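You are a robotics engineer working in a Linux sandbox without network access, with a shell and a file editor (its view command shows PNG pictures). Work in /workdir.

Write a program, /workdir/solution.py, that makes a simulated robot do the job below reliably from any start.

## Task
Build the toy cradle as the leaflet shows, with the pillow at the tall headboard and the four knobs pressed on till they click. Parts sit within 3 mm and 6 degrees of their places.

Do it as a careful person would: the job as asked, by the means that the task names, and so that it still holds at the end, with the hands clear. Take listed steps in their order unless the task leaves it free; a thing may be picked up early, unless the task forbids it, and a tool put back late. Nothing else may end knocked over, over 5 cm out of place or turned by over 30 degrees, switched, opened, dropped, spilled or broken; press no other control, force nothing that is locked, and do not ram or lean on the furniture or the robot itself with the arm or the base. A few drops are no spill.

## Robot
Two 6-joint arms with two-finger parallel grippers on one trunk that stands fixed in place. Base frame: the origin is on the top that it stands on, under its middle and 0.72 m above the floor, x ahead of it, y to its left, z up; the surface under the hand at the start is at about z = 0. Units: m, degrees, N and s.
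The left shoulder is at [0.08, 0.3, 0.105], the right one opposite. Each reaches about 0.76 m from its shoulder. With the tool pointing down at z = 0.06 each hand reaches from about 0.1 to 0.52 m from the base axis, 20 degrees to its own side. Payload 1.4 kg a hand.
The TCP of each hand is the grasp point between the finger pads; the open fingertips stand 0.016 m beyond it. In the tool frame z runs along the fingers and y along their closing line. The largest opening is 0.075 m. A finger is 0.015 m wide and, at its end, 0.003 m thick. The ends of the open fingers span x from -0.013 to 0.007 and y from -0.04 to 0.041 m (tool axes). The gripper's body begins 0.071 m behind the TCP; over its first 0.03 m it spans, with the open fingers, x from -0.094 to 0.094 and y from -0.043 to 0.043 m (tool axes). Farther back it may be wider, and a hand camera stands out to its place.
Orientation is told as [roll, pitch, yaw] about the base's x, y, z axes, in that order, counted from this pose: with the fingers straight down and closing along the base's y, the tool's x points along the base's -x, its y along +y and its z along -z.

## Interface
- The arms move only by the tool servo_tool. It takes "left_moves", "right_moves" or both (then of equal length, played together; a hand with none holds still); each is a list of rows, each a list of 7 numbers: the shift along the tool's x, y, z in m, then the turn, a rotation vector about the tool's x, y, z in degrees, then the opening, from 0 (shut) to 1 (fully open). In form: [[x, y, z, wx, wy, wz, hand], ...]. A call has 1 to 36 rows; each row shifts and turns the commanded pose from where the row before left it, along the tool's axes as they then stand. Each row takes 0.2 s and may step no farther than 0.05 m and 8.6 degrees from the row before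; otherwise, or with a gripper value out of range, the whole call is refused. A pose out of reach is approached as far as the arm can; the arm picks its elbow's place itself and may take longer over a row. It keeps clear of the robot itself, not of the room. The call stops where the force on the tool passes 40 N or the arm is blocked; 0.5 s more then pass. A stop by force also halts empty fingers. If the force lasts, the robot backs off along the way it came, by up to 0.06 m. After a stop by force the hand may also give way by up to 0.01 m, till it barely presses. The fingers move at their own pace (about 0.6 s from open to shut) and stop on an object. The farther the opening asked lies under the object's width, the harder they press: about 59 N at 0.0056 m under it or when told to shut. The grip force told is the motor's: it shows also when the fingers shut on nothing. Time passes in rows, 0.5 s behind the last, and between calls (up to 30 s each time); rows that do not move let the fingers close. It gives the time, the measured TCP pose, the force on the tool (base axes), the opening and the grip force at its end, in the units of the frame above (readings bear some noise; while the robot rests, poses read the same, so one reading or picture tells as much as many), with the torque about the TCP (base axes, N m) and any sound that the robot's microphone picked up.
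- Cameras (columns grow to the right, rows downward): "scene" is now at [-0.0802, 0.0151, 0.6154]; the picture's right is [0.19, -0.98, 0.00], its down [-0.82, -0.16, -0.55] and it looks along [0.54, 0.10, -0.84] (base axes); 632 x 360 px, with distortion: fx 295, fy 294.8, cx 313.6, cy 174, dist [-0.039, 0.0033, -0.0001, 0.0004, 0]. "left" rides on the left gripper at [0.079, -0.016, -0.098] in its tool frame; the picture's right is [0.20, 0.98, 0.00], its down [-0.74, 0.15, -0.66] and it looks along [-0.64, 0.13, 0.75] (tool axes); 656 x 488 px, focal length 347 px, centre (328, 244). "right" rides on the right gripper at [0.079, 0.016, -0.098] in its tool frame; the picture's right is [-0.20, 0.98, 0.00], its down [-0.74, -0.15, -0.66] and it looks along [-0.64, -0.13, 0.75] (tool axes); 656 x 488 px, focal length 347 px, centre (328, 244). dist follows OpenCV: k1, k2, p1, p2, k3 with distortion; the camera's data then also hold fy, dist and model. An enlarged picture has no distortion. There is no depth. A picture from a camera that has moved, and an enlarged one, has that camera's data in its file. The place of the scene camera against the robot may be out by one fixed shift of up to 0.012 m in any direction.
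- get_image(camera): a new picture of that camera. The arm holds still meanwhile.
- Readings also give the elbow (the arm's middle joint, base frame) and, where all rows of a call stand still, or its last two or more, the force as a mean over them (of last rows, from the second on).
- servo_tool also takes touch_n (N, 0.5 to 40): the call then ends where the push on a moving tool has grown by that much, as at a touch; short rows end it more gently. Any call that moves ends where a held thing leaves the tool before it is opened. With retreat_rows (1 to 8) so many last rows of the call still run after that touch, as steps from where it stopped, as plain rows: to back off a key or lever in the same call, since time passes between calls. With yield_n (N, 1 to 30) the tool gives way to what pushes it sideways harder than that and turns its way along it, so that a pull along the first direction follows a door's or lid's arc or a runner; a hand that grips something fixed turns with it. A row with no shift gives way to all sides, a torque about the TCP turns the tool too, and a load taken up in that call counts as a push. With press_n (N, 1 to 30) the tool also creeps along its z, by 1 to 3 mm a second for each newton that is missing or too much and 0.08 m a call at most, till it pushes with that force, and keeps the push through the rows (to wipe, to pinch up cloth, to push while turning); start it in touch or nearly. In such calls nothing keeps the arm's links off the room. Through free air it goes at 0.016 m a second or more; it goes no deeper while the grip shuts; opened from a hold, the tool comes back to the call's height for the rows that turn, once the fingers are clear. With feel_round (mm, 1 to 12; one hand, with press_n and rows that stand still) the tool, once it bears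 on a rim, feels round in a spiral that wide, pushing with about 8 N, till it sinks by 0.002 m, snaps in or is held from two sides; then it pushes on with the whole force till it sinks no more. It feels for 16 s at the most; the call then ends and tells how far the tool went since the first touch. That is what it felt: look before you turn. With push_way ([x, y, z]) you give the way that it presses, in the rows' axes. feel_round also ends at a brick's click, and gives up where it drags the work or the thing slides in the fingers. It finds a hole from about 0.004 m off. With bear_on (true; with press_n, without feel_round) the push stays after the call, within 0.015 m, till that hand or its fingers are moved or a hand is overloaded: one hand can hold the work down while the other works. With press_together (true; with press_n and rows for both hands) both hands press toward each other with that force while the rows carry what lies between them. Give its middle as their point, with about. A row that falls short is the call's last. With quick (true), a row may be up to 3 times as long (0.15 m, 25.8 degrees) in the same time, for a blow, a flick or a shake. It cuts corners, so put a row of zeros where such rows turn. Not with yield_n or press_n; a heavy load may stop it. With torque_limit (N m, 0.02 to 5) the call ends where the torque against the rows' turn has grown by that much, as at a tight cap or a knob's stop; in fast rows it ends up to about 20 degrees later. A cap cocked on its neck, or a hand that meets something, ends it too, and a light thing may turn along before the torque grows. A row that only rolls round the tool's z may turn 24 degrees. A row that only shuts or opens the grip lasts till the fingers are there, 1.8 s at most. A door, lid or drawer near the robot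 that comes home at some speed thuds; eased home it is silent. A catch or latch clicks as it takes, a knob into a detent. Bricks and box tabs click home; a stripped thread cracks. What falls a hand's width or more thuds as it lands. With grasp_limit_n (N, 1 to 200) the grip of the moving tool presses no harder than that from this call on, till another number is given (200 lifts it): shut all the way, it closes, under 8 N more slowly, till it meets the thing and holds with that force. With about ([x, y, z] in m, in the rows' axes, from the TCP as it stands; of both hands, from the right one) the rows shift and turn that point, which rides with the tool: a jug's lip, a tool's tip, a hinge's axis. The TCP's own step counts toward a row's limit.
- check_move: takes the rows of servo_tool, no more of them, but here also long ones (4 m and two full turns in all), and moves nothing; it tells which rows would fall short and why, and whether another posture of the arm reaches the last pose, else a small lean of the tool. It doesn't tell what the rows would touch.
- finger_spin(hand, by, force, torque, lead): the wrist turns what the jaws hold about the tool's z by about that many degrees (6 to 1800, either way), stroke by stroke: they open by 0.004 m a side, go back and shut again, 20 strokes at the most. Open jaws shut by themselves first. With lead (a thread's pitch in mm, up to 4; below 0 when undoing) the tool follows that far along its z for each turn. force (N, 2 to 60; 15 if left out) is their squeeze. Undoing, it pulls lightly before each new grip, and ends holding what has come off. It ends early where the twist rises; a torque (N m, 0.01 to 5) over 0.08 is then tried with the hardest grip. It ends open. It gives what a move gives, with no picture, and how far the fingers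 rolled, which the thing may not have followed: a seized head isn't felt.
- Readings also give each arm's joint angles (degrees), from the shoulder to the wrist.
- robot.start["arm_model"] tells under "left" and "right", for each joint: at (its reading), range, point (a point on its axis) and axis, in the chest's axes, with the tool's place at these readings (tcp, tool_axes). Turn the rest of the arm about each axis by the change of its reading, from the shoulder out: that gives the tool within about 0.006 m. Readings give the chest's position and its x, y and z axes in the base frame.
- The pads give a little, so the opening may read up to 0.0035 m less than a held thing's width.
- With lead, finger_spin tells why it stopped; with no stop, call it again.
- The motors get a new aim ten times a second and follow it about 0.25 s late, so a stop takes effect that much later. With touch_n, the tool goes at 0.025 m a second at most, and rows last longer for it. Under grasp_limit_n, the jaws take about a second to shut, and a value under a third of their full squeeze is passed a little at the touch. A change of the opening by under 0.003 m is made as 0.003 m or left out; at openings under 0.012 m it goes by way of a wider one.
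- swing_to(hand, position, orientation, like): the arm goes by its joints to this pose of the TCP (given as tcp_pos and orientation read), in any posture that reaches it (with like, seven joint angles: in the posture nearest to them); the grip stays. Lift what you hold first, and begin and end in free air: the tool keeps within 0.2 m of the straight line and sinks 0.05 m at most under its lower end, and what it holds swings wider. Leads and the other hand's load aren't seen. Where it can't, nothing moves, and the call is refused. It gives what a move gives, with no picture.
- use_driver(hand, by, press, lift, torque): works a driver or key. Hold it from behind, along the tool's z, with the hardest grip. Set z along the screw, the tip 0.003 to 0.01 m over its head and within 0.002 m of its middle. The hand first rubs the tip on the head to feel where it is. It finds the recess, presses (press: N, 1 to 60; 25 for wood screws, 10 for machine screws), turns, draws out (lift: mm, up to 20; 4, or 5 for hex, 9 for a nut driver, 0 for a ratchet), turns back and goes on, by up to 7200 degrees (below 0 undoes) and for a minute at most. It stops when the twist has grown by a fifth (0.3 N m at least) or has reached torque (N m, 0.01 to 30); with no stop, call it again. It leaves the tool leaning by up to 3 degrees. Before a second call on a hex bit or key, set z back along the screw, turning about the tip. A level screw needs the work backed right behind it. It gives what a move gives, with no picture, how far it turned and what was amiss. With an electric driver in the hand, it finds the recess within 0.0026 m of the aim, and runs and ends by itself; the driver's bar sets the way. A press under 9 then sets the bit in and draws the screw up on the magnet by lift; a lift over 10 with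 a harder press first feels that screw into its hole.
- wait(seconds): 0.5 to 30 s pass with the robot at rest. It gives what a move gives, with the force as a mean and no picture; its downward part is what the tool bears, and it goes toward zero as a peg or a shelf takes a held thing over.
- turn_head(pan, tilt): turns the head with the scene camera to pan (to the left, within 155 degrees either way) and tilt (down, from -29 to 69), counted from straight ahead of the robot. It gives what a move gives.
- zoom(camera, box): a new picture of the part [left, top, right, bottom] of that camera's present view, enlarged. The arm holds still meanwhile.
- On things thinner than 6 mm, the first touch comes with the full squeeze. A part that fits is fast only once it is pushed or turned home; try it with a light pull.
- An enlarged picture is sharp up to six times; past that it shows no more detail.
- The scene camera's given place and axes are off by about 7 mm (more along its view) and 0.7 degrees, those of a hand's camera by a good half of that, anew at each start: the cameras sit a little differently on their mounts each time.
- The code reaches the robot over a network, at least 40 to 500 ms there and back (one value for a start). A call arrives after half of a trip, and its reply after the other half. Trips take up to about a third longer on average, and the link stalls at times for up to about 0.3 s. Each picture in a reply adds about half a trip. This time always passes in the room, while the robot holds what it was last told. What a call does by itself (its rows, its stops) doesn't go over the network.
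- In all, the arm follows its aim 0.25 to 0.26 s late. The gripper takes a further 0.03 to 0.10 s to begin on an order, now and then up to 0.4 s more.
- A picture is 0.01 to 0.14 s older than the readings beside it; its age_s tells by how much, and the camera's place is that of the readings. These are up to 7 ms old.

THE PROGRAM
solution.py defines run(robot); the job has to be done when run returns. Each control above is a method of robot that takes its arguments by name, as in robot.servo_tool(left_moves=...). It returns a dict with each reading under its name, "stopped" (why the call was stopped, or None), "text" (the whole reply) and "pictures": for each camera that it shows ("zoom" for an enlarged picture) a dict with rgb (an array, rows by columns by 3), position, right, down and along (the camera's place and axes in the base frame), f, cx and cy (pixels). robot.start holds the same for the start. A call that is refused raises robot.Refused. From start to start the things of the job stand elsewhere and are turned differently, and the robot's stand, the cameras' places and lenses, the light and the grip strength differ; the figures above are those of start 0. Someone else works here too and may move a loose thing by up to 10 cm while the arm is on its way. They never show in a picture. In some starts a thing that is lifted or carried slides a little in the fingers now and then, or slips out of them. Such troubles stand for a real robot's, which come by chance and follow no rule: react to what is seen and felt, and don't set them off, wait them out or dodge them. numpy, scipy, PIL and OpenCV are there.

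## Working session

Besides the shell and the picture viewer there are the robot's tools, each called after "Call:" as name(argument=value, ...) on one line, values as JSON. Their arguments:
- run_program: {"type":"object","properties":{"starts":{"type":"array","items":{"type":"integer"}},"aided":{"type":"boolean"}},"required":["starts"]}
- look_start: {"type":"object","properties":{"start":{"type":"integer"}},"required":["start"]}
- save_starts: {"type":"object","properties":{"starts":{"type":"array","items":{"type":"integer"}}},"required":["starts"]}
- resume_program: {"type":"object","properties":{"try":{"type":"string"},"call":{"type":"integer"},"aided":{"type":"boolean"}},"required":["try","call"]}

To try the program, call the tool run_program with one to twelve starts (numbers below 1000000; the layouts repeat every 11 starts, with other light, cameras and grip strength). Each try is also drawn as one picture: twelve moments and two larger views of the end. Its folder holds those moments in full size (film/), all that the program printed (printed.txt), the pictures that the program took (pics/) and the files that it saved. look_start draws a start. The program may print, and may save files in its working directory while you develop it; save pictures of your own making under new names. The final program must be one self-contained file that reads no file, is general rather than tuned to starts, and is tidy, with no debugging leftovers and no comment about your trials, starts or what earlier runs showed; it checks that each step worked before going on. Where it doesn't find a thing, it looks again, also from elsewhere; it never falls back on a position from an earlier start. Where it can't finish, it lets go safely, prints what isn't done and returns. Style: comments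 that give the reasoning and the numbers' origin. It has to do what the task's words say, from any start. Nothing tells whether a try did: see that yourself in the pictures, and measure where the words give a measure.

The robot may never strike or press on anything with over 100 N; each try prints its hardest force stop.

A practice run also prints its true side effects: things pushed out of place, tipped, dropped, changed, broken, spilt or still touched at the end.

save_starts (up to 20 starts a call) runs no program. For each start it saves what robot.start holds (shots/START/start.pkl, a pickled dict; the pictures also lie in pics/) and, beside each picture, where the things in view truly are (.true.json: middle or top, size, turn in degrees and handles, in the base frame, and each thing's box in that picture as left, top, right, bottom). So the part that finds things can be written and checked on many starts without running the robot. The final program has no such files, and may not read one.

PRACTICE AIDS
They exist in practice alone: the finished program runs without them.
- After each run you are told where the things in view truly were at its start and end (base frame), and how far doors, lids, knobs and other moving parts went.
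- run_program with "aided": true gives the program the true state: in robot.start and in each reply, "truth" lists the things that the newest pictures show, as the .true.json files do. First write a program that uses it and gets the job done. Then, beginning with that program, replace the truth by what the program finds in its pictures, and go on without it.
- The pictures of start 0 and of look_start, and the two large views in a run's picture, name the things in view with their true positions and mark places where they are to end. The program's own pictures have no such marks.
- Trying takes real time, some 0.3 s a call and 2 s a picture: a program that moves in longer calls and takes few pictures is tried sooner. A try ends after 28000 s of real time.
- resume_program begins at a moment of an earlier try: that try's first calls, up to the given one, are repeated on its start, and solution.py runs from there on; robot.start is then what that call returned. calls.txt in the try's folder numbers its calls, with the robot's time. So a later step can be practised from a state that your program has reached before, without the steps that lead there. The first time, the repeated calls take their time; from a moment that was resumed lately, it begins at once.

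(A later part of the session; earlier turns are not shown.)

```bash
cd /workdir && cat src/g_plan.py
```

```text
# ---------------------------------------------------------------- planning

class Grip:
    """A way to hold a part: the tool's pose in the part's frame, and the openings before and after closing."""

    def __init__(self, hold, width, cost, opening, force):
        self.hold, self.width, self.cost, self.opening, self.force = hold, width, cost, opening, force
        self.parting = opening if force == FIRM else width + 4 * MM

    def from_above(self):
        return self.hold[2, 2] < -0.7

    def holds(self, width):
        """Whether an opening means that the part is between the fingers; pads give 3.5 mm, foam by a third."""
        return (self.width - 4.5 * MM if self.force == FIRM else 0.3 * self.width) < width < self.width + 2 * MM


def grips(point, yaws, width, cost=0.0, room=18, force=FIRM):
    """Grips with the fingertips at `point`. The wedge-shaped fingers stand upright at a tilt of 20 degrees."""
    return [Grip(tool(np.array(point) * MM, yaw, tilt) @ shift(z=-FINGERTIP), width * MM,
                 cost + ((tilt - 18) / 22) ** 2, (width + room) * MM, force)
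            for yaw in yaws for tilt in range(-20, 41, 10)]


def steep_grips(point, yaws, width, room=18, tilts=(-80, -70, -60, -50, 55, 60, 70, 90, 110)):
    """Grips for a part on its side, 3 mm past its axis.

    The hand clears the table at tilts from -35 to 40 degrees, so those near 55 and -50 here can also stand it up.
    """
    return [Grip(tool(np.array(point) * MM, yaw, tilt) @ shift(z=3 * MM - FINGERTIP), width * MM,
                 5, (width + room) * MM, FIRM)
            for yaw in yaws for tilt in tilts]


PEG_GRIPS = [grip for y in (-45, 45) for grip in grips((0, y, 73), range(0, 360, 45), 6.6, 4)
             + steep_grips((0, y, 76), (0, 180), 6.6, 10)]
GRIPS = {
    "headboard": grips((0, 0, 63), (90, 270), 7) + PEG_GRIPS,
    "footboard": grips((0, 0, 33), (90, 270), 7) + PEG_GRIPS,
    "spindle": grips((0, 0, 29), (0,), 15) + steep_grips((0, 0, 36), (0,), 15),
    # With the pillow far from the hand's camera, it is hard to see where the mattress ends.
    "mattress": [grip for x in (-10, -5, 0, 5, 10) for yaw, cost in ((0, 1.2), (180, 0))
                 for grip in grips((x, 0, 7), (yaw,), 58, cost + abs(x) / 50, 16, GENTLE)]
    + grips((53, 0, 20.5), (90, 270), 34, 3, force=GENTLE) + grips((53, 0, 20.5), (0, 180), 46, 3, force=GENTLE),
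    "rail": [grip for x in (-40, 0, 40) for grip in grips((x, 0, 3.5), (0, 180), 16, abs(x) / 30)],
    # A knob on its head is first laid on its side. In a corner, one on its side may have to be taken by its ends.
    "knob": grips((0, 0, 9.5), (0,), 20) + steep_grips((0, 0, 15), (0,), 20)
    + steep_grips((0, 0, 15), (0,), 20, tilts=(-150, -135, -120, -100, 125, 140, 155))
    + [Grip(inv(LYING["knob"][0]) @ grip.hold, grip.width, grip.cost, grip.opening, FIRM)
       for grip in grips((0, 0, 4), (90, 270), 24, 6)],
}
STROKES = [grip for x in (-15, 0) for grip in grips((x, 0, 16), range(0, 360, 45), 0, -x / 30, room=10)]
# The turns about its z that leave a part as it was, and how far it slides over pegs or into holes.
SPINS = {"headboard": (0, 180), "footboard": (0, 180), "spindle": range(0, 360, 15), "mattress": (0,), "rail": (0, 180),
         "knob": range(0, 360, 15)}
TURNED = ("spindle", "knob")
ENTRY = {"headboard": 11 * MM, "footboard": 11 * MM, "spindle": 11 * MM, "mattress": 0.0, "rail": 19 * MM,
         "knob": 9 * MM}
# The other toy's parts are not modelled; they are all lower than this.
CLUTTER = 0.05


def ranked(options):
    """Those of some (cost, ...) options that are possible, the cheapest first."""
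    return sorted((option for option in options if option[0] < math.inf), key=lambda option: option[0])


def strain(arm, pose):
    """A cost for joints near their ends, a wrist far from straight and a long reach, where the arm settles poorly.

    The pose must allow a lift of 15 mm.
    """
    offsets = arm.belief.value[arm.hand][:6]
    joints = inverse(arm.hand, pose) - offsets
    margin = leeway(joints)
    if margin > 2:
        margin = min(margin, leeway(inverse(arm.hand, shift(z=15 * MM) @ pose) - offsets))
    if margin <= 2:
        return math.inf
    reach = norm(pose[:2, 3] - arm_base(arm.hand)[:2])
    return ((max(0, 22 - margin) / 12) ** 2 + ((joints[4] - 90) / 35) ** 2 + (joints[5] / 80) ** 2
            + (max(0, reach - 0.38) / 0.2) ** 2)


def stooping(pose, opening):
    """A cost for a hand whose body comes low over the clutter; infinite if it meets the table."""
    low = [body.corners()[:, 2].min() for body in gripper(pose, opening)]
    return math.inf if min(low) < 0.5 * MM or low[2] < 0.012 else (max(0, CLUTTER - low[2]) / 0.02) ** 2


def nearness(gap, least, ample):
    """A cost for a gap: none if it is ample, infinite under the least."""
    return math.inf if gap < least else 3 * (max(0, ample - gap) / (ample - least)) ** 2


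def column(arm, pose, rise):
    """Readings from a pose straight up; where the arm can't go straight, the shoulder swings it up."""
    path, height = [arm.aim(pose)], 0.0
    while height < rise - 1e-6:
        stride = min(6 * MM + height / 3, 20 * MM, rise - height)
        joints = arm.aim(shift(z=stride) @ arm.pose_at(path[-1]))
        path.append(joints if leeway(joints) > 1 else arm.raised(path[-1], stride))
        height += stride
    return path


def stance(arm, bearing, radius, height, tilt):
    """Readings with the hand at a bearing from its shoulder, counted outward."""
    yaw = SIDE[arm.hand] * bearing
    return arm.aim(tool(arm_base(arm.hand) * [1, 1, 0] + rz(yaw) @ [radius, 0, height], yaw, tilt))


class Station:
    """One end of a move: the poses that a part may have there, each with a cost, among the other things."""

    def __init__(self, planner, thing, pose, placing):
        self.planner, self.thing, self.pose, self.placing, self.known = planner, thing, pose, placing, {}
        # The fingers can't follow the mattress all the way down between the spindles.
        drops = range(0, 32, 4) if placing and thing.kind == "mattress" else (0,)
        self.poses = [(drop / 20, shift(z=drop * MM) @ pose @ frame(rz(spin)))
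                      for spin in SPINS[thing.kind] for drop in drops]
        self.obstacles = planner.obstacles(thing)
        near = planner.part_points(but=[thing])
        near = near[np.linalg.norm(near[:, :2] - pose[:2, 3], axis=1) < 0.16]
        own = Body(SHAPES[thing.kind], pose).corners()[:, 2]
        self.rise = max(near[:, 2].max(initial=CLUTTER), own.max()) + 0.025 - own.min()

    def options(self, arm, grip):
        """The costs that are quick to reckon. Stood up with the camera above it, a part would hide its own foot."""
        poses = [pose @ grip.hold for _, pose in self.poses]
        return sorted((cost + strain(arm, pose) + self.planner.wariness(arm, pose)
                       + 9 * (self.placing and pose[2, 0] > 0.7), k)
                      for k, ((cost, _), pose) in enumerate(zip(self.poses, poses)))

    def bound(self, arm, grip):
        return self.options(arm, grip)[0][0]

    def crowding(self, arm, grip, pose):
        """Costs for stooping, and for coming near anything on the way down to a pose."""
        part, opening = Body(SHAPES[self.thing.kind], inv(grip.hold)), grip.parting if self.placing else grip.opening
        hand = gripper(np.eye(4), opening)
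        yield stooping(pose, opening)
        path = column(arm, pose, self.rise)
        poses = [arm.pose_at(joints) for joints in path]
        yield nearness(self.obstacles.gap(hand, poses, 6 * MM), MM, 6 * MM)
        # The robot refuses poses that come within about 8 mm of its own foot, upper arm or mast.
        gaps = [Obstacles(links(arm.hand, path[k])[:2] + [MAST]).gap(hand, [poses[k]], 0.02) for k in (0, -1)]
        yield nearness(min(gaps), 0.01, 0.02)
        if not self.placing:
            yield nearness(Obstacles([part.moved(pose)]).gap(hand, poses, 4 * MM), MM, 4 * MM)
        free = [above for above in poses if above[2, 3] > pose[2, 3] + ENTRY[self.thing.kind] + 6 * MM]
        yield nearness(self.obstacles.gap([part], free, 5 * MM), MM, 5 * MM)

    def best(self, arm, grip):
        """The least cost of this arm and grip here, and the part's pose that has it."""
        if (arm, grip) not in self.known:
            best = (math.inf, None)
            for cost, k in self.options(arm, grip):
                pose = self.poses[k][1]
                # These are slow to reckon, so they are added only while the pose may still be the best.
                costs = self.crowding(arm, grip, pose @ grip.hold)
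                while cost < best[0]:
                    more = next(costs, None)
                    best, cost = ((cost, pose), cost) if more is None else (best, cost + more)
            self.known[arm, grip] = best
        return self.known[arm, grip]

    def ways(self, grips):
        """Every arm with every one of these grips that can be used here, as (cost, arm, grip), the best first."""
        return ranked((grip.cost + self.best(arm, grip)[0], arm, grip) for arm in self.planner.arms for grip in grips)


class Move:
    """A part's way from one station to another in one hand; its cost is infinite if there is none."""

    def __init__(self, source, target):
        self.source, self.target, self.cost = source, target, math.inf
        ways = [(grip.cost, arm, grip) for arm in source.planner.arms for grip in GRIPS[source.thing.kind]]
        bounds = [cost + source.bound(arm, grip) + target.bound(arm, grip) for cost, arm, grip in ways]
        for k in np.argsort(bounds):
            cost, arm, grip = ways[k]
            if bounds[k] < self.cost and cost + source.best(arm, grip)[0] < self.cost:
                cost += source.best(arm, grip)[0] + target.best(arm, grip)[0]
                if cost < self.cost:
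                    self.cost, self.arm, self.grip = cost, arm, grip


class Planner(World):
    def __init__(self, robot):
        super().__init__(robot)
        self.tried = []

    def wariness(self, arm, pose):
        """A cost for poses like those already tried for the seat at hand, so that other ways get their turn."""
        changes = [twist(inv(pose) @ before) for other, before in self.tried if other is arm]
        return sum(0.8 * math.exp(-(norm(change[:3]) / 0.03) ** 2 - (norm(change[3:]) / (20 * DEG)) ** 2)
                   for change in changes)

    def part_points(self, but):
        return skin([thing.body() for thing in self.things if thing.kind != "leaflet" and thing not in but])

    def obstacles(self, thing):
        """All but the thing and the arms, of which only the feet count, as the other arm makes way."""
        return Obstacles(self.bodies([thing, *self.arms]) + [links(arm.hand, arm.joints)[0] for arm in self.arms])

    def in_hand(self, arm):
        return next((thing for thing in self.things if thing.parent is arm), None)

    def route(self, arm, goal):
        """The shortest of some paths, lifted or drawn in at either end, that keeps 20 mm clear if any does."""
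        start, thing = arm.joints, self.in_hand(arm)
        load = gripper(np.eye(4), max(arm.width, arm.opening))
        if thing:
            load.append(Body(SHAPES[thing.kind], thing.local()))
        obstacles, corners = self.obstacles(thing), np.vstack([body.corners() for body in load])

        def gap(path):
            poses = [arm.pose_at(joints) for a, b in zip(path, path[1:])
                     for joints in np.linspace(a, b, 2 + int(np.abs(b - a).max() / 3))]
            lowest = min(apply(pose, corners)[:, 2].min() for pose in poses)
            return obstacles.gap(load, poses, min(0.02, lowest - CLUTTER))

        def ways_out(joints):
            lifted = arm.raised(joints, 0.05)
            drawn_in = [stance(arm, -joints[0], radius, 0.24, 25) * [1, 1, 1, 1, 1, 0] + joints * [0, 0, 0, 0, 0, 1]
                        for radius in (0.28, 0.2)]
            return [[], [lifted]] + [[via] for via in drawn_in] + [[lifted, via] for via in drawn_in]

        paths = [[start] + out + into[::-1] + [goal] for out in ways_out(start) for into in ways_out(goal)]
        paths.sort(key=lambda path: np.abs(np.diff(path, axis=0)).max(1).sum())
        wanted, best = min(gap([start, start]), gap([goal, goal])) - MM, (-math.inf, None)
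        for path in paths:
            best = max(best, (gap(path), path), key=lambda option: option[0])
            if best[0] >= wanted:
                break
        if best[0] < min(wanted, 5 * MM):
            raise Setback("no clear way for the arm")
        return best[1][1:]

    def stroking(self, thing, pose, way):
        """The best (cost, arm, grip) for a stroke along `way` over the mattress, with room to sink 4 mm into it."""
        obstacles, hand = self.obstacles(thing), gripper(np.eye(4), STROKES[0].opening)
        sweep = [shift(*side * way / 2 + [0, 0, height * MM]) @ pose
                 for side in (-1, 1) for height in range(-4, 100, 8)]
        best = (math.inf, None, None)
        ways = ranked((grip.cost + strain(arm, pose @ grip.hold) + self.wariness(arm, pose @ grip.hold), arm, grip)
                      for arm in self.arms for grip in STROKES)
        for cost, arm, grip in ways:
            if cost < best[0]:
                cost += 2 * nearness(obstacles.gap(hand, [at @ grip.hold for at in sweep], 0.01), 2 * MM, 0.01)
                best = min(best, (cost, arm, grip), key=lambda option: option[0])
        return best

    def free_spots(self, kind, rest, overview):
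        """The level moves that leave a part at rest with 12 mm of bare table around it."""
        overview.pose = self.scene.pose()
        blue = (self.plan_view(overview, TABLE, 0) > 0.3).astype(np.uint8)
        bare = cv2.morphologyEx(blue, cv2.MORPH_CLOSE, np.ones((3, 3)))
        room = cv2.distanceTransform(bare, cv2.DIST_L2, 3) * PLAN_CELL
        outline = skin([Body(SHAPES[kind], rest)])[::5]
        for (x, y), yaw in itertools.product(PLAN[45:190:7, 90:410:7].reshape(-1, 2), range(0, 360, 30)):
            spot = frame(rz(yaw), (x, y, 0))
            cells = ((apply(spot, outline)[:, :2] - PLAN[0, 0]) / PLAN_CELL).astype(int)
            if room[cells[:, 0], cells[:, 1]].min() > 0.012:
                yield spot

    def stopover(self, thing, ways, targets, overview):
        """The best (cost, arm, grip, pose) for putting a part on the table in one of these ways.

        The cost of taking it on to one of the targets counts too. If no spot allows that, a part that is held
        or has fallen goes to any handy spot, at a high cost; from there, another stopover may be found.
        """
        kind, spots = thing.kind, []
        legs = [ways] + ([ranked(way for target in targets for way in target.ways(GRIPS[kind]))] if targets else [])
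        # A board or spindle may stand on its pegs, but will easily topple.
        upright = (0, np.eye(4)) if kind in ON_TABLE else (12, shift(z=ENTRY[kind]))
        for risk, rest in [upright, *zip((0, 4), LYING.get(kind, []))]:
            turns = [rest @ frame(rz(spin)) for spin in (0, 180) if spin in SPINS[kind]]
            holds = [ranked((cost + stooping(turn @ grip.hold, grip.opening), arm, turn @ grip.hold)
                            for cost, arm, grip in leg for turn in turns)[:10] for leg in legs]
            for spot in self.free_spots(kind, rest, overview) if all(holds) else []:
                bound = sum(min(cost + strain(arm, spot @ hold) for cost, arm, hold in leg) for leg in holds)
                spots.append((risk + bound, risk, spot @ rest))
        best = (math.inf, None, None, None)
        for bound, risk, pose in ranked(spots)[:60:3]:
            if bound < best[0] - 0.5:
                landing, leaving = Station(self, thing, pose, True), Station(self, thing, pose, False)
                more = risk + min((Move(leaving, target).cost for target in targets), default=0)
                for cost, arm, grip in ways:
                    if more + cost + landing.bound(arm, grip) < best[0]:
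                        total = more + cost + landing.best(arm, grip)[0]
                        best = min(best, (total, arm, grip, pose), key=lambda way: way[0])
        if best[0] == math.inf and targets and (thing.held() or thing.lies()):
            cost, *way = self.stopover(thing, ways, (), overview)
            return (cost + 50, *way)
        return best
```

```bash
cd /workdir && sed -n 60,330p src/h_job.py
```

```text
        self.add("leaflet")
        holder = self.add("holder")
        for kind, x, y in IN_HOLDER:
            self.add(kind, holder, shift(x * MM, y * MM, 16 * MM), IN_ITS_HOLE)
        for kind in ON_TABLE:
            self.add(kind)

    # ---- getting about and looking

    def travel(self, arm, goal):
        arm.glide(self.route(arm, goal))

    def park(self, *arms):
        """Out to the side, where an arm hides nothing and isn't in the other's way; with a load, over the table."""
        for arm in arms:
            goal = stance(arm, 65, 0.26, 0.15, 20) if self.in_hand(arm) else stance(arm, 100, 0.38, 0.2, 20)
            if np.abs(goal - arm.joints).max() > 10:
                self.travel(arm, goal)

    def other(self, arm):
        return self.arms[arm is self.arms[0]]

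    def look(self, cameras, things, matches=None):
        """Updates (thing, wider doubts) pairs from some cameras, the nearest first; gives each one's best match.

        Once a thing has matched well, here or in earlier `matches`, a poorer view is no reason to doubt its place.
        """
        matches = list(matches or [None] * len(things))
        for camera in cameras:
            shot = camera.whole() if camera.parent else self.close_up(camera, *[thing for thing, _ in things])
            for k, (thing, doubts) in enumerate(things):
                match = self.see(shot, camera, thing, doubts if (matches[k] or 0) < 0.85 else ())
                matches[k] = matches[k] if match is None else max(match, matches[k] or 0)
        return matches

    def calibrate(self, arm, landmark):
        """Finds a thing whose place is known in a hand's picture; as far as the two disagree, the arm is to blame."""
        shot = arm.camera.whole()
        for blame in (0, 0.5, 1):
            self.belief.loosen(arm.hand, blame * arm.CALIBRATION)
            fit = self.measure(shot, arm.camera, landmark)
            if len(fit.marks) < landmark.least_marks:
                if blame:
                    break
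            elif fit.score() > 0.8 and fit.surprise < 3:
                self.accept(fit, arm.camera, landmark)
                return True
        return False

    def overview(self, camera):
        """A whole picture. Known things in it show how far the camera is off, so none is taken for a new one."""
        shot = camera.whole()
        for known in self.things:
            if known.parent is None and known.kind != "leaflet":
                self.see(shot, camera, known)
        return shot

    def find(self, things):
        """Looks for these things from the head, then also from each hand at several bearings."""
        for arm, bearing in [(None, 0)] + [(arm, bearing) for bearing in (65, 15, -40) for arm in self.arms[::-1]]:
            self.park(*[other for other in self.arms if other is not arm])
            if arm:
                self.travel(arm, stance(arm, bearing, 0.19, 0.16, 0))
            for camera in [self.scene] + ([arm.camera] if arm else []):
                overview = self.overview(camera)
                things = [thing for thing in things
                          if not self.seek(camera, overview, thing) and thing.kind != "leaflet"]
                if not things:
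                    return

    def inspect(self, thing):
        """Seeks a part afresh from the nearer hand, then measures it from the head; one view tells distance poorly."""
        place = thing.body().corners().mean(0)
        arm = min(self.arms, key=lambda arm: norm(place - arm_base(arm.hand)))
        bearing = np.clip(SIDE[arm.hand] * heading(place - arm_base(arm.hand)), -130, 130)

        def squint(joints):
            seen = apply(inv(arm.pose_at(joints) @ arm.camera.local()), place)
            return norm(seen[:2]) / seen[2] if seen[2] > 0 else math.inf

        self.park(self.other(arm))
        stances = [stance(arm, bearing, radius, 0.19, tilt) for radius, tilt in ((0.19, 0), (0.28, 15), (0.38, 30))]
        self.travel(arm, min(stances, key=squint))
        lose(thing)
        if self.seek(arm.camera, self.overview(arm.camera), thing):
            self.park(arm)
            self.look([self.scene], [(thing, (ROCKED, ASKEW))])

    def survey(self):
        self.turn_head(0, 55)
        for arm in self.arms:
            # The fingers in its own picture tell how the camera sits on the hand.
            self.see(arm.camera.whole(), arm.camera, arm)
            arm.glide(column(arm, arm.pose(), 0.05)[1:] + [stance(arm, 0, 0.28, 0.24, 25)])
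        self.find([thing for thing in self.sought if not thing.found])

    # ---- fine positioning

    def home_in(self, arm, goal, points, height, tolerance, look):
        """Settles and looks till the shoulder alone would bring some points of the tool down to their goal.

        `goal` gives the tool's pose from what is known at the time. Returns the height left to sink.
        Each settling scatters anew, by over a millimetre at long reach, so the tolerance widens with each try.
        """
        for tolerance in np.minimum(tolerance + 0.12 * MM * np.arange(12), tolerance + 0.8 * MM):
            arm.settle(arm.raised(arm.aim(goal()), height))
            look()
            wanted, left = apply(goal(), points), 0.0
            for _ in range(3):
                miss = apply(arm.pose_at(arm.raised(arm.joints, -left)), points) - wanted
                left += miss[:, 2].mean()
            if np.linalg.norm(miss[:, :2], axis=1).max() < tolerance:
                break
        return left

    def descend(self, arm, pose, height):
        """Centres on the column over a pose, then goes down it to some height above the pose."""
        above = shift(z=height) @ pose
        rise = arm.pose()[2, 3] - above[2, 3]
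        if rise > 0:
            path = column(arm, pose, rise + height)
            arm.settle(path[-1])
            arm.glide([joints for joints in path[-2::-1] if arm.pose_at(joints)[2, 3] > above[2, 3] + 3 * MM]
                      + [arm.raised(arm.aim(pose), height) if height < 2 * HOVER else arm.aim(above)], CREEP)

    def ascend(self, arm):
        """Goes straight up to where the hand came down from."""
        rise = arm.ceiling - arm.pose()[2, 3]
        if rise > 3 * MM:
            arm.glide(column(arm, arm.pose(), rise)[1:], CREEP)
        arm.ceiling = 0.0

    def approach(self, arm, pose, rise, landmark):
        """Goes to some height over a pose, and sees whether the thing there has stayed in its place meanwhile.

        The hand's camera alone couldn't tell a thing that someone has moved from an error of the arm in this
        posture. So the head's camera looks first; if the hand's then disagrees, the arm is to blame.
        """
        self.park(self.other(arm))
        self.travel(arm, column(arm, pose, rise)[-1])
        arm.ceiling = pose[2, 3] + rise
        self.tried.append((arm, pose))
        if landmark and self.look([self.scene], [(landmark, (NUDGED, SHOVED))])[0]:
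            self.calibrate(arm, landmark)

    # ---- taking a part

    def seize(self, source, arm, grip):
        thing = source.thing
        planned, base = thing.pose(), thing.parent or thing
        hold = inv(planned) @ source.best(arm, grip)[1] @ grip.hold
        doubts = (NUDGED, SHOVED, ROCKED, ASKEW) if base.strayed or base.lies() else (NUDGED, SHOVED)

        def goal():
            return thing.pose() @ hold

        def look(misses=(0, None)):
            seen = self.look([arm.camera], [(base, doubts)])[0]
            if seen in misses:
                misled, setback = base.strayed, lose(base)
                if misled:
                    # The head's camera would only make the same mistake again.
                    self.seek(arm.camera, self.overview(arm.camera), base)
                raise setback
            if differs(thing, planned, thing.pose(), 12, 8):
                raise Setback("the " + thing.kind + " has moved")
            return seen

        tips = np.array([[0, side * grip.opening / 4, FINGERTIP] for side in (-1, 1)])
        clear = thing.body().corners()[:, 2].max() + 8 * MM - apply(goal(), tips)[:, 2].min()
        arm.opening = grip.opening
        self.approach(arm, planned @ hold, source.rise, base)
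        # From high up a part may lie at the picture's edge, and further down behind a finger.
        seen = look(misses=())
        if not seen:
            self.descend(arm, goal(), (source.rise + clear) / 2)
            seen = look(misses=(0,))
        self.descend(arm, goal(), clear)
        arm.settle(arm.joints)
        look(misses=(0,) if seen else (0, None))
        self.descend(arm, goal(), HOVER)
        arm.lower(self.home_in(arm, goal, tips, HOVER, 0.9 * MM, look))
        base.loosen(NUDGED * (base is not thing))
        self.grasp(arm, thing, grip, hold)

    def pick(self, source, arm, grip):
        self.seize(source, arm, grip)
        self.ascend(arm)
        self.check_hold(arm, source.thing)

    def grasp(self, arm, thing, grip, hold):
        """Shuts the fingers. They centre and square the part; along the pads it stays where it was."""
        off = twist(shift(*-PINCH) @ inv(arm.pose()) @ thing.pose() @ hold @ shift(*PINCH)) * [1, 0, 1, 0, 1, 0]
        arm.shut(grip.force)
        if not grip.holds(arm.width):
            arm.open(grip.opening)
            thing.loosen(NUDGED)
            raise Setback("the fingers didn't close on the " + thing.kind)
        thing.put(arm, shift(*PINCH) @ untwist(off) @ shift(*-PINCH) @ inv(hold), GRIPPED)
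        thing.grip, self.fumbles, self.misses, self.strokes = grip, 0, 0, 0
        if grip.force == GENTLE:
            # The whole foam shrinks along the closing line, toward the fingers.
            scale, pinch = 1 - np.abs(hold[:3, 1]) * (1 - arm.width / grip.width), apply(hold, PINCH)
            thing.solids = [Solid((pinch + (solid.corners - pinch) * scale) / MM, solid.colour)
                            for solid in thing.solids]

    def check_hold(self, arm, thing):
        if not thing.grip.holds(arm.width):
            raise lose(thing)
        if not self.look([arm.camera, self.scene], [(thing, (SLID, 2.5 * SLID, 4 * SLID))])[0]:
            raise Setback("the " + thing.kind + " isn't seen in the hand")

    # ---- putting a part down

    def carry(self, arm, thing, pose, landmark=None):
        """Takes the held part over a pose; gives the turn or height at which it is best put there."""
        target = Station(self, thing, pose, True)
        cost, chosen = target.best(arm, as_held(thing))
        if cost == math.inf:
            raise Setback("the " + thing.kind + " can't be placed as it is held")
        self.approach(arm, chosen @ inv(thing.local()), target.rise - (chosen[2, 3] - pose[2, 3]), landmark)
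        return inv(pose) @ chosen

    def release(self, arm, thing, parent, local, doubt):
        arm.open(thing.grip.parting)
        thing.solids = SHAPES[thing.kind]
        thing.put(parent, local, doubt)
        self.ascend(arm)

    def set_down(self, arm, thing, spot):
        """Puts the held part on the table."""
        pose = spot @ frame(self.carry(arm, thing, spot)[:3, :3])

        def goal():
            return pose @ inv(thing.local())

        def look():
            self.look([arm.camera], [(thing, (SLID, 2.5 * SLID))])

        look()
        self.descend(arm, goal(), 2 * HOVER)
        points = apply(thing.local(), key_points(thing.kind))
        arm.lower(self.home_in(arm, goal, points, 1.5 * HOVER, 2 * MM, look) + MM)
        thing.haunts.append((None, pose))
        self.release(arm, thing, None, pose, NUDGED)
        if not self.look([arm.camera, self.scene], [(thing, (SHOVED,))])[0]:
            raise lose(thing)

    def put_aside(self, thing, targets=()):
        """Frees the hand of a part, if possible where it can be taken on to one of the targets."""
        self.park(*self.arms)
        spot = self.stopover(thing, [(0, thing.parent, as_held(thing))], targets, self.scene.whole())[3]
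        if spot is None:
            raise Setback("the " + thing.kind + " can't be put down")
        self.set_down(thing.parent, thing, spot)

    def fit_in(self, arm, thing, seat):
        """Brings the held part into its seat on the floor, lets go and sees whether it sits."""
        floor, kind, planned, held = self.floor, thing.kind, self.floor.pose(), thing.local()
        turn = self.carry(arm, thing, planned @ seat.pose, floor)
        place = shift(x=-LANDS * (kind == "mattress")) @ seat.pose @ turn

        def goal(height=ENTRY[kind]):
            # After a miss, the aim moves out along a spiral that covers 2 mm around in ten tries.
            aside = rz(137.5 * self.misses) @ [0.7 * MM * math.sqrt(self.misses % 10), 0, 0]
            return floor.pose() @ shift(*aside[:2], height) @ place @ inv(thing.local())

        def height():
            return (inv(floor.pose() @ place) @ thing.pose())[2, 3]

        def look(aiming=True):
```

```bash
cd /workdir && sed -n 500,696p src/h_job.py; cat src/a_base.py | sed -n 60,161p
```

```text
            raise lose(thing)
        if thing.kind == "knob":
            raise Setback("the knob hasn't clicked")
        if self.misfit(thing, seat) > self.allowance(thing):
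            raise Setback("the " + thing.kind + " doesn't sit right")
        self.take(thing, seat)

    def take(self, thing, seat):
        """Counts a part as built in. Pegs hold it more exactly than any picture tells."""
        thing.seat = seat
        if thing.kind != "mattress":
            spin = heading((inv(seat.pose) @ thing.local())[:3, 0])
            thing.put(self.floor, seat.pose @ frame(rz(180 * round(spin / 180))), IN_ITS_HOLE)

    # ---- the whole

    def open_seats(self, step):
        """A step's free seats, the farthest first, so that none is reached over."""
        taken = [thing.seat for thing in self.sought]
        return sorted((seat for seat in step if seat not in taken),
                      key=lambda seat: -norm((self.floor.pose() @ seat.pose)[:2, 3]))

    def targets(self, thing, seats):
        return [Station(self, thing, self.floor.pose() @ seat.pose, True) for seat in seats]

    def moves(self, things, seats):
        return [Move(Station(self, thing, thing.pose(), False), target)
                for thing in things for target in self.targets(thing, seats)]

    def choose_head_end(self):
        """The floor's ends are alike, so the headboard goes where boards and mattress are best got in."""

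        def effort(step, most):
            return min([most] + [move.cost for move in self.moves(self.of_kind(step[0].kind), step)])

        costs = []
        for _ in range(2):
            self.floor.put(None, self.floor.pose() @ frame(rz(180)), NUDGED)
            # The mattress is easily laid down for another grip, which caps its cost.
            costs.append(effort(STEPS[0], 50) + effort(STEPS[1], 50) + effort(STEPS[3], 8))
        if costs[0] < costs[1]:
            self.floor.put(None, self.floor.pose() @ frame(rz(180)), NUDGED)

    def deliver(self, thing, seats):
        """Fits a held part into the first seat that it can reach as it is held; failing that, it needs a new grip."""
        arm, grip, targets = thing.parent, as_held(thing), self.targets(thing, seats)
        seat = next((seat for seat, target in zip(seats, targets) if target.best(arm, grip)[0] < math.inf), None)
        self.fumbles += 1
        if seat and self.fumbles < 6 and self.misses < 8:
            self.fit_in(arm, thing, seat)
        else:
            self.put_aside(thing, targets)

    def fetch(self, things, seats):
        """Picks up the one of these parts that is easiest to bring, if need be to put it down for another grip."""
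        moves = self.moves(things, seats)
        move = min(moves, key=lambda move: move.cost)
        source = move.source
        if move.cost > (20 if source.thing.parent else 5):
            self.park(*self.arms)
            targets = [other.target for other in moves if other.source.thing is source.thing]
            ways = source.ways(GRIPS[source.thing.kind])
            cost, arm, grip, spot = self.stopover(source.thing, ways, targets, self.scene.whole())
            if cost + 2 < move.cost:
                self.pick(source, arm, grip)
                self.set_down(arm, source.thing, spot)
                return True
        if move.cost < math.inf:
            self.pick(source, move.arm, move.grip)
            self.deliver(source.thing, [seats[moves.index(move) % len(seats)]])
        return move.cost < math.inf

    def advance(self, step):
        """Does the next thing toward filling a seat of this step."""
        kind = step[0].kind
        needed = [thing for thing in self.sought if not thing.found and thing.kind in ("floor", "holder", kind)]
        if needed:
            self.find(needed)
        if not self.floor.found:
            raise DeadEnd("the cradle's floor isn't to be seen")
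        seats, spare = self.open_seats(step), [thing for thing in self.of_kind(kind) if not thing.seat]
        for thing in spare:
            if thing.held():
                with contextlib.suppress(Setback):
                    self.check_hold(thing.parent, thing)
                return self.deliver(thing, seats) if thing.held() else None
            if thing.parent is self.floor:
                seat = min(seats, key=lambda seat: self.misfit(thing, seat))
                if kind == "knob" and self.misfit(thing, seat) < 1.7:
                    return self.press_anew(thing, seat)
                if self.misfit(thing, seat) <= self.allowance(thing):
                    return self.take(thing, seat)
                if kind == "mattress" and self.misfit(thing, seat) < 4 and self.strokes < 6:
                    return self.stroke(thing, seat)
            elif kind == "mattress" and not differs(thing, self.floor.pose() @ seats[0].pose, thing.pose(), 15, 20):
                # It has slipped out over the cradle and fallen in, so it is treated like one that was let go there.
                self.park(*self.arms)
                thing.put(self.floor, seats[0].pose, LET_FALL)
                return self.check_seat(self.arms[0], thing, seats[0])
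        # A part on its side needs the most room, so it goes first, to whichever seat suits it.
        lying, standing = [thing for thing in spare if thing.lies()], [thing for thing in spare if not thing.lies()]
        if not any(things and places and self.fetch(things, places)
                   for things, places in ((lying, seats), (standing, seats[:1]), (standing, seats[1:]))):
            for thing in spare:
                if thing.strayed:
                    self.inspect(thing)
            raise DeadEnd("there is no way to bring the " + kind if spare else "no " + kind + " is to be seen")

    def back_off(self):
        """After a setback: notes what the hands no longer hold, and lifts them clear."""
        for arm in self.arms:
            arm.relax()
            thing = self.in_hand(arm)
            if thing and not thing.grip.holds(arm.width):
                lose(thing)
            if not self.in_hand(arm) and not arm.opening and arm.width > 3 * MM:
                # Whatever is caught in the fingers is let go here, or it might later fall beyond the table's edge.
                arm.open(arm.width + 18 * MM)
            self.ascend(arm)

    def persist(self, task, done, tries):
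        """Repeats a task till something is done; gives the last trouble if it never is, or at the third dead end."""
        trouble, dead_ends = "it took too many tries", 0
        for _ in range(tries):
            try:
                task()
                if done():
                    return None
            except (Setback, self.robot.Refused) as setback:
                trouble, dead_ends = str(setback), dead_ends + isinstance(setback, DeadEnd)
                with contextlib.suppress(Setback, self.robot.Refused):
                    self.back_off()
                if dead_ends == 3:
                    break
        return trouble

    def assemble(self):
        """Fills the seats in the leaflet's order; gives the trouble that stopped it, if any."""
        for step in STEPS:
            while self.open_seats(step):
                count, self.tried, self.misses, self.strokes = len(self.open_seats(step)), [], 0, 0
                trouble = self.persist(lambda: self.advance(step), lambda: len(self.open_seats(step)) < count, 20)
                if trouble:
                    return trouble
        return None

    def recheck_mattress(self):
        """The mattress lies loose. If later steps have shaken it nearly out of place, its seat opens again."""
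        thing = self.of_kind("mattress")[0]
        before = thing.local()
        thing.loosen(LET_FALL)
        self.look([self.scene], [(self.floor, (NUDGED, SHOVED)), (thing, ())])
        if differs(thing, before, thing.local(), 1.2, 2) and self.misfit(thing, thing.seat) > 0.85:
            thing.seat = None
        return thing.seat is not None

    def withdraw(self):
        for thing in self.things:
            if thing.held():
                self.put_aside(thing)
        self.park(*self.arms)

    def audit(self):
        """A last close look at each part, with the arms away; names those that are missing or out of place."""
        faults = [seat.kind + " not fitted" for step in STEPS for seat in self.open_seats(step)]
        built = [thing for thing in self.things if thing.seat]
        if built:
            self.look([self.scene], [(self.floor, (NUDGED, SHOVED))])
        for thing in built:
            thing.loosen(spread(0.7, 1))
            seen = self.look([self.scene], [(thing, ())])[0]
            # Other parts may be hidden, but the knobs are on top and have to be seen.
            if seen == 0 or not seen and thing.kind == "knob" or self.misfit(thing, thing.seat) > 1:
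                faults.append(thing.kind + " seems out of place")
        return faults

    def finish(self, trouble=None):
        for _ in range(3):
            trouble = trouble or self.assemble()
            self.persist(self.withdraw, lambda: True, 4)
            if trouble or self.recheck_mattress():
                break
        faults = self.audit()
        if faults:
            print("Not done: " + ", ".join(faults) + ("; " + trouble if trouble else ""))
        else:
            print("The cradle is built.")

    def build(self):
        trouble = self.persist(self.survey, lambda: self.floor.found, 3)
        if not trouble:
            self.choose_head_end()
        self.finish(trouble and "the cradle's floor wasn't found")


def run(robot):
    Builder(robot).build()
    return frame(pose[:3, :3].T, -pose[:3, :3].T @ pose[:3, 3])


def apply(pose, points):
    return np.asarray(points) @ pose[:3, :3].T + pose[:3, 3]


def twist(pose):
    """A small pose as six numbers: its shift and its rotation vector."""
    return np.r_[pose[:3, 3], rotvec(pose[:3, :3])]


def untwist(six):
    return frame(rot(six[3:]), six[:3])


def adjoint(pose):
    """Turns a twist about `pose` into one about the frame that the pose is given in."""
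    axes = pose[:3, :3]
    return np.block([[axes, np.cross(pose[:3, 3], axes.T).T], [np.zeros((3, 3)), axes]])


def blend(start, end, part):
    return start @ untwist(part * twist(inv(start) @ end))


def norm(vector):
    return float(np.linalg.norm(vector))


def heading(vector):
    return math.atan2(vector[1], vector[0]) / DEG


def lean(pose):
    """Degrees between a pose's z and the vertical."""
    return math.acos(np.clip(pose[2, 2], -1, 1)) / DEG


def spread(mm, degrees):
    """Standard deviations of a twist, from mm and degrees (one number or three)."""
    return np.r_[np.ones(3) * mm * MM, np.ones(3) * degrees * DEG]


# ---------------------------------------------------------------- the arms

# Lengths, the forearm's built-in bend and the joint ranges are those of robot.start["arm_model"].
SIDE = {"left": 1, "right": -1}
UPPER_ARM, FOREARM, WRIST, BEND, SHOULDER_OUT = 0.264, 0.25224, 0.074, 13.76, 0.02
WRIST_IN_TOOL = np.array([-0.044, 0, -0.1663])
RANGES = np.array([[-148, 173], [-88, 118], [2, 175], [-88, 88], [2, 178], [-118, 118]])
DOWN = np.diag([-1.0, 1, -1])


def arm_base(hand):
    return np.array([0.06, 0.3 * SIDE[hand], 0.1053])


def forward(hand, joints):
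    side = SIDE[hand]
    a, b, c, d, e, f = joints
    slopes = np.array([b, b + c - BEND, b + c + d]) * DEG
    links = np.array([UPPER_ARM, FOREARM, WRIST])
    plane = rz(-side * a)
    wrist = arm_base(hand) + plane @ [SHOULDER_OUT + links @ np.sin(slopes), 0, links @ np.cos(slopes)]
    axes = plane @ ry(b + c + d - 180) @ rx(side * (e - 90)) @ rz(side * f) @ DOWN
    return frame(axes, wrist - axes @ WRIST_IN_TOOL)


def inverse(hand, pose):
    """Elbow-up joint angles for a tool pose; the arm stretched toward it if it is too far."""
    side = SIDE[hand]
    wrist = apply(pose, WRIST_IN_TOOL) - arm_base(hand)
    bearing = heading(wrist)
    m = rz(-bearing) @ pose[:3, :3] @ DOWN
    roll = math.asin(min(1, max(-1, -m[1, 2])))
    pitch, spin = math.atan2(m[0, 2], m[2, 2]), math.atan2(m[1, 0], m[1, 1])
    out = math.hypot(wrist[0], wrist[1]) - SHOULDER_OUT + WRIST * math.sin(pitch)
    up = wrist[2] + WRIST * math.cos(pitch)
    k = min(1, max(-1, (out * out + up * up - UPPER_ARM ** 2 - FOREARM ** 2) / (2 * UPPER_ARM * FOREARM)))
    b = (math.atan2(out, up) - math.atan2(FOREARM * math.sqrt(1 - k * k), UPPER_ARM + FOREARM * k)) / DEG
    c = math.acos(k) / DEG + BEND
    return np.array([-side * bearing, b, c, pitch / DEG + 180 - b - c, 90 + side * roll / DEG, side * spin / DEG])


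def leeway(joints):
    """Degrees to the nearest joint end; an elbow within 20 degrees of straight counts as one."""
    return min((joints - RANGES[:, 0]).min(), (RANGES[:, 1] - joints).min(), joints[2] - BEND - 20)


def tool(origin, yaw=0.0, tilt=0.0):
    """Tool pose with the camera looking toward `yaw` and the fingers tilted that way from straight down."""
    return frame(rz(yaw) @ ry(-tilt) @ DOWN, origin)


def camera_mount(hand):
    """The hand camera (right, down, along) in the tool frame, as the robot tells it."""
    side = SIDE[hand]
    axes = np.array([[0.2035 * side, 0.9792, 0], [-0.739, 0.153 * side, -0.656], [-0.6425, 0.133 * side, 0.7548]])
    return frame(Rotation.from_matrix(axes.T).as_matrix(), [0.0787, -0.0167 * side, -0.097])
```

```bash
cd /workdir && grep -n "def links" -A22 src/b_shapes.py; grep -n "def gripper" -A14 src/b_shapes.py; grep -n "palm\|MAST" src/b_shapes.py; sed -n '/^class Obstacles/,/^def /p' src/b_shapes.py | head -40; sed -n 1,169p src/e_arm.py | sed -n 10,135p; ls dev tmp | head -120 | tr '\n' ' '
```

```text
186:def links(hand, joints):
187-    """An arm's foot, upper arm and forearm."""
188-    plane = frame(rz(-SIDE[hand] * joints[0]), arm_base(hand)) @ shift(x=SHOULDER_OUT)
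189-    upper = plane @ frame(ry(joints[1]))
190-    fore = upper @ frame(ry(joints[2] - BEND), (0, 0, UPPER_ARM))
191-    return [Body(SHAPES["foot"], shift(*arm_base(hand)[:2])), Body(SHAPES["link"], upper), Body(SHAPES["link"], fore)]
192-
193-
194-def cast(bodies, eye, rays):
195-    """Distance to the first solid on each unit ray, and its colour."""
196-    depth, colour = np.full(len(rays), np.inf), np.full(len(rays), TABLE)
197-    for body in bodies:
198-        own_eye, own_rays = apply(inv(body.pose), eye), rays @ body.pose[:3, :3]
199-        for solid in body.solids:
200-            entry = solid.entry(own_eye, own_rays)
201-            nearer = entry < depth
202-            depth[nearer], colour[nearer] = entry[nearer], solid.colour
203-    return depth, colour
204-
205-
181:def gripper(pose, width):
182-    return [Body(SHAPES["finger+"], pose @ shift(y=width / 2)), Body(SHAPES["finger-"], pose @ shift(y=-width / 2)),
183-            Body(SHAPES["palm"], pose)]
184-
185-
186-def links(hand, joints):
187-    """An arm's foot, upper arm and forearm."""
188-    plane = frame(rz(-SIDE[hand] * joints[0]), arm_base(hand)) @ shift(x=SHOULDER_OUT)
189-    upper = plane @ frame(ry(joints[1]))
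190-    fore = upper @ frame(ry(joints[2] - BEND), (0, 0, UPPER_ARM))
191-    return [Body(SHAPES["foot"], shift(*arm_base(hand)[:2])), Body(SHAPES["link"], upper), Body(SHAPES["link"], fore)]
192-
193-
194-def cast(bodies, eye, rays):
195-    """Distance to the first solid on each unit ray, and its colour."""
119:    "palm": [block(centre, size, DARK, vague=True) for centre, size in (
143:MAST = Body(SHAPES["mast"], np.eye(4))
183:            Body(SHAPES["palm"], pose)]
class Obstacles:
    def __init__(self, bodies):
        self.bodies, self.points = bodies, skin(bodies)

    def gap(self, load, poses, enough):
        """How near some bodies in the tool's frame come to the obstacles over these tool poses.

        Edges are tried against solids both ways round, as a peg can pierce a face between its edges.
        """
        own = skin(load)
        moved = np.vstack([apply(pose, own) for pose in poses])
        enough = clearance(moved, self.bodies, enough)
        near = self.points[((self.points > moved.min(0) - enough) & (self.points < moved.max(0) + enough)).all(1)]
        return enough if enough < 0 else clearance(np.vstack([apply(inv(pose), near) for pose in poses]), load, enough)


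def gripper(pose, width):
SHAKE = STICTION * [1, 1, -1, 1, 1, 1]
FULL_OPENING, FINGERTIP = 75 * MM, 16 * MM
FIRM, GENTLE = 200, 8
PINCH = np.array([0, 0, 8 * MM])


class Setback(Exception):
    """Something didn't go as planned; looking and planning anew may mend it."""


class DeadEnd(Setback):
    """Even a thorough look has shown no way on."""


class Arm(Placed):
    """An arm's true tool pose is its readings, plus joint offsets and flex, plus a local remainder."""

    REMAINDER = spread(1.2, 0.25)
    # The readings are told to be 2 to 6 degrees off, most of it in the wrist. Flex is in degrees a metre.
    CALIBRATION = np.diag(np.array([1.3, 1.1, 1.3, 2.2, 1.4, 3, 2.5, 2, 3]) ** 2)

    def __init__(self, robot, hand, belief):
        super().__init__(belief, None, np.eye(4), self.REMAINDER)
        self.robot, self.hand = robot, hand
        belief.set(hand, np.zeros(9), self.CALIBRATION)
        self.camera = Camera(robot, hand, belief, self, camera_mount(hand), spread([3.5, 3.5, 3.5], 0.3))
        self.joints = self.command = self.reading(robot.start)
        self.width = self.opening = robot.start[hand + "_width"]
        self.sag, self.clicks, self.ceiling = np.zeros(6), 0, 0.0

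    def reading(self, reply):
        axes = Rotation.from_euler("xyz", reply[self.hand + "_orientation"], degrees=True).as_matrix() @ DOWN
        return inverse(self.hand, frame(axes, reply[self.hand + "_tcp_pos"]))

    def offsets(self, joints):
        """True less read angles; shoulder, elbow and wrist bend with the level length of what they carry."""
        known = self.belief.value[self.hand]
        slopes = (np.cumsum(joints[1:4]) - [0, BEND, 0]) * DEG
        levers = np.cumsum((np.array([UPPER_ARM, FOREARM, 0.15]) * np.sin(slopes))[::-1])[::-1]
        return known[:6] + np.r_[0, known[6:] * (levers - [0.4, 0.3, 0.05]), 0, 0]

    def pose_at(self, joints):
        return forward(self.hand, joints + self.offsets(joints)) @ self.local()

    def pose(self):
        return self.pose_at(self.joints)

    def aim(self, pose):
        """The readings at which the tool truly has this pose."""
        true = inverse(self.hand, pose @ inv(self.local()))
        return true - self.offsets(true - self.offsets(true))

    def names(self):
        return [self, self.hand]

    def pivot(self):
        return np.zeros(3)

    def bodies(self):
        return gripper(self.pose(), self.width) + links(self.hand, self.joints)

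    def note(self, reply, slack):
        """Takes in a reply. What was learnt of the remainder fades over 0.2 m or 60 degrees of travel."""
        joints = self.reading(reply)
        travel = twist(inv(forward(self.hand, self.joints)) @ forward(self.hand, joints))
        keep = math.exp(-norm(travel[:3]) / 0.2 - norm(travel[3:]) / (60 * DEG))
        self.belief.value[self] = untwist(keep * twist(self.local()))
        self.belief.loosen(self, np.diag((1 - keep ** 2) * self.REMAINDER ** 2 + slack ** 2), keep)
        self.joints, self.width = joints, reply[self.hand + "_width"]
        self.clicks += "snap" in reply["text"] or "click" in reply["text"]

    def rows(self, start, end):
        """Rows from one command to another, evenly in the joints, within 35 mm and 7 degrees each."""
        count = 1
        while True:
            poses = [forward(self.hand, joints) for joints in np.linspace(start, end, count + 1)]
            steps = np.array([twist(inv(a) @ b) for a, b in zip(poses, poses[1:])]) / spread(1000, 1)
            excess = max(np.linalg.norm(steps[:, :3], axis=1).max() / 0.035,
                         np.linalg.norm(steps[:, 3:], axis=1).max() / 7)
            if excess <= 1:
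                return [step.tolist() + [min(1.0, self.opening / FULL_OPENING)] for step in steps]
            count = math.ceil(count * excess)

    def play(self, commands, slack=spread(0.7, 0.1), **options):
        """Commands these joint angles in turn. `slack` is how far gear play may leave the tool from its reading."""
        rows = [row for a, b in zip([self.command] + commands, commands) for row in self.rows(a, b)]
        for first in range(0, len(rows), 36):
            reply = self.robot.servo_tool(**{self.hand + "_moves": rows[first:first + 36]}, **options)
            self.note(reply, slack)
            if reply["stopped"]:
                # A stop sets the command to the reading.
                self.command = self.joints
                raise Setback(reply["stopped"])
        self.command = commands[-1]

    def glide(self, path, pace=90.0):
        """Goes through these readings, each joint's command led by its friction so that the tool keeps to them.

        The joints trail unequally, the more the faster they turn; `pace` limits their degrees a row.
        """
        commands = []
        for start, end in zip([self.joints] + path, path):
            lead = STICTION * np.clip((end - start) / 0.3, -0.8, 0.8)
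            commands += list(np.linspace(start, end, 2 + int(np.abs(end - start).max() / pace))[1:] + self.sag + lead)
        self.play(commands + commands[-1:])

    def shake(self, joints, sizes):
        """Rocks the command about these angles, two rows to a side, which centres the joints in their friction."""
        centre = joints + self.sag
        self.play([centre + SHAKE * size * (-1) ** k for k, size in enumerate(sizes) for _ in range(2)] + [centre] * 2,
                  spread(0.25, 0.04))

    def settle(self, joints):
        """Comes to rest at these readings, to about half a millimetre once the sag here is known."""
        self.shake(joints, np.linspace(1.8, 0.5, 14))
        self.sag = self.sag + 0.65 * np.clip(joints - self.joints, -2, 2)

    def raised(self, joints, height):
        """These readings with the shoulder alone turned to lift the pinch by about `height`."""
        lever = norm(apply(forward(self.hand, joints), PINCH)[:2] - arm_base(self.hand)[:2]) - SHOULDER_OUT
        return joints - [0, height / lever / DEG, 0, 0, 0, 0]

    def lower(self, height):
        """Sinks by the shoulder alone, so friction keeps the other joints just where they have settled.

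        If something is in the way, the push ends at about 3 N.
dev: __pycache__ an1.py an2.py an3.py an4.py an5.py an6.py an7.py drop.json dv.py ed.py hook.py hook2.py inject.json inject.py kin.py mont.py nudge.py off.py plot.py refine.py st.py t1.py t2.py t3.py t4.py t5.py t6.py t7.py t8.py t9.py t_all.py t_cast.py t_cast2.py t_col.py t_mat.py t_mat2.py t_mat3.py t_plan.py t_plan2.py t_rel.py t_seek.py x_alias.py x_drop.py x_least.py x_mat.py x_shake.py x_shots.py x_stroke.py x_survey.py  tmp: a.png a.txt al1.pkl al2.pkl all.png b.png b.txt both.py bound.pkl crop.png crop.py e1.py e2.py e3.py e4.py e5.py e50.py e51.py e52.py e53.py e54.py e55.py e56.py e57.py e58.py e59.py e6.py e60.py e61.py e62.py e63.py e64.py e65.py e66.py e67.py e68.py e69.py e70.py e71.py e72.py l.png m.png m0.png m1.png m2.png o0 o0.txt o1 o1.txt p1.txt p2.txt probe.py solution_before_tidy.py solution_clean_044.py solution_final_candidate.py solution_v12.py solution_v13.py solution_v14.py solution_v15.py solution_v16.py solution_v17.py src_v1 src_v10 src_v11 src_v12 src_v13 src_v14 
```

```bash
cd /workdir && ls runs/069_start94/pics | tail -40 | tr '\n' ' '; sed -n '680,740p' runs/069_start94/calls.txt | tr '\n' ';'; cat build.py; sed -n 1,60p dev/log.py 2>/dev/null
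```

```text
766_zoom.json 766_zoom.png 792_zoom.json 792_zoom.png 793_left.json 793_left.png 796_left.json 796_left.png 802_zoom.json 802_zoom.png 805_zoom.json 805_zoom.png 808_zoom.json 808_zoom.png 812_zoom.json 812_zoom.png 813_zoom.json 813_zoom.png 814_zoom.json 814_zoom.png 815_zoom.json 815_zoom.png 816_zoom.json 816_zoom.png 817_zoom.json 817_zoom.png 818_zoom.json 818_zoom.png 819_zoom.json 819_zoom.png 820_zoom.json 820_zoom.png 821_zoom.json 821_zoom.png 822_zoom.json 822_zoom.png 823_zoom.json 823_zoom.png 824_zoom.json 824_zoom.png 680 1732.0 s servo_tool;681 1733.6 s servo_tool;682 1738.9 s servo_tool;683 1739.1 s get_image;684 1739.4 s zoom;685 1743.6 s servo_tool;686 1743.8 s zoom;687 1744.2 s get_image;688 1744.6 s get_image;689 1745.0 s zoom;690 1751.8 s servo_tool;691 1755.5 s servo_tool;692 1762.2 s servo_tool;693 1762.4 s get_image;694 1762.9 s zoom;695 1770.0 s servo_tool;696 1770.2 s get_image;697 1770.5 s zoom;698 1777.4 s servo_tool;699 1777.5 s get_image;700 1777.9 s zoom;701 1784.8 s servo_tool;702 1784.9 s get_image;703 1785.6 s zoom;704 1787.1 s servo_tool;705 1788.3 s servo_tool;706 1789.6 s servo_tool;707 1790.9 s servo_tool;708 1792.8 s servo_tool;709 1794.1 s servo_tool;710 1795.2 s servo_tool;711 1796.3 s servo_tool;712 1797.3 s servo_tool;713 1798.4 s servo_tool;714 1799.5 s servo_tool;715 1800.6 s servo_tool;716 1801.7 s servo_tool;717 1802.7 s servo_tool;718 1803.8 s servo_tool;719 1804.9 s servo_tool;720 1807.0 s servo_tool;721 1808.1 s servo_tool;722 1809.2 s servo_tool;723 1813.7 s servo_tool;724 1822.5 s servo_tool;725 1824.8 s servo_tool;726 1832.9 s servo_tool;727 1837.0 s servo_tool;728 1837.1 s zoom;729 1837.5 s get_image;730 1844.5 s servo_tool;731 1847.2 s servo_tool;732 1847.4 s get_image;733 1848.7 s servo_tool;734 1851.8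 s servo_tool;735 1852.9 s servo_tool;736 1862.1 s servo_tool;737 1866.0 s servo_tool;738 1866.2 s zoom;739 1868.5 s servo_tool;740 1869.6 s servo_tool;import sys,glob
src=''.join(open(f).read() for f in sorted(glob.glob('/workdir/src/*.py'))).rstrip()+'\n'
if len(sys.argv)>1:
    for extra in sys.argv[2:]: src+='\n\n'+open(extra).read()
    src+='\n\n'+open('/workdir/dev/hook.py').read().replace("exec(open('/workdir/dev/hook2.py').read())",open('/workdir/dev/hook2.py').read())
open('/workdir/solution.py','w').write(src); compile(src,'solution.py','exec'); print(src.count('\n'),'lines')
```

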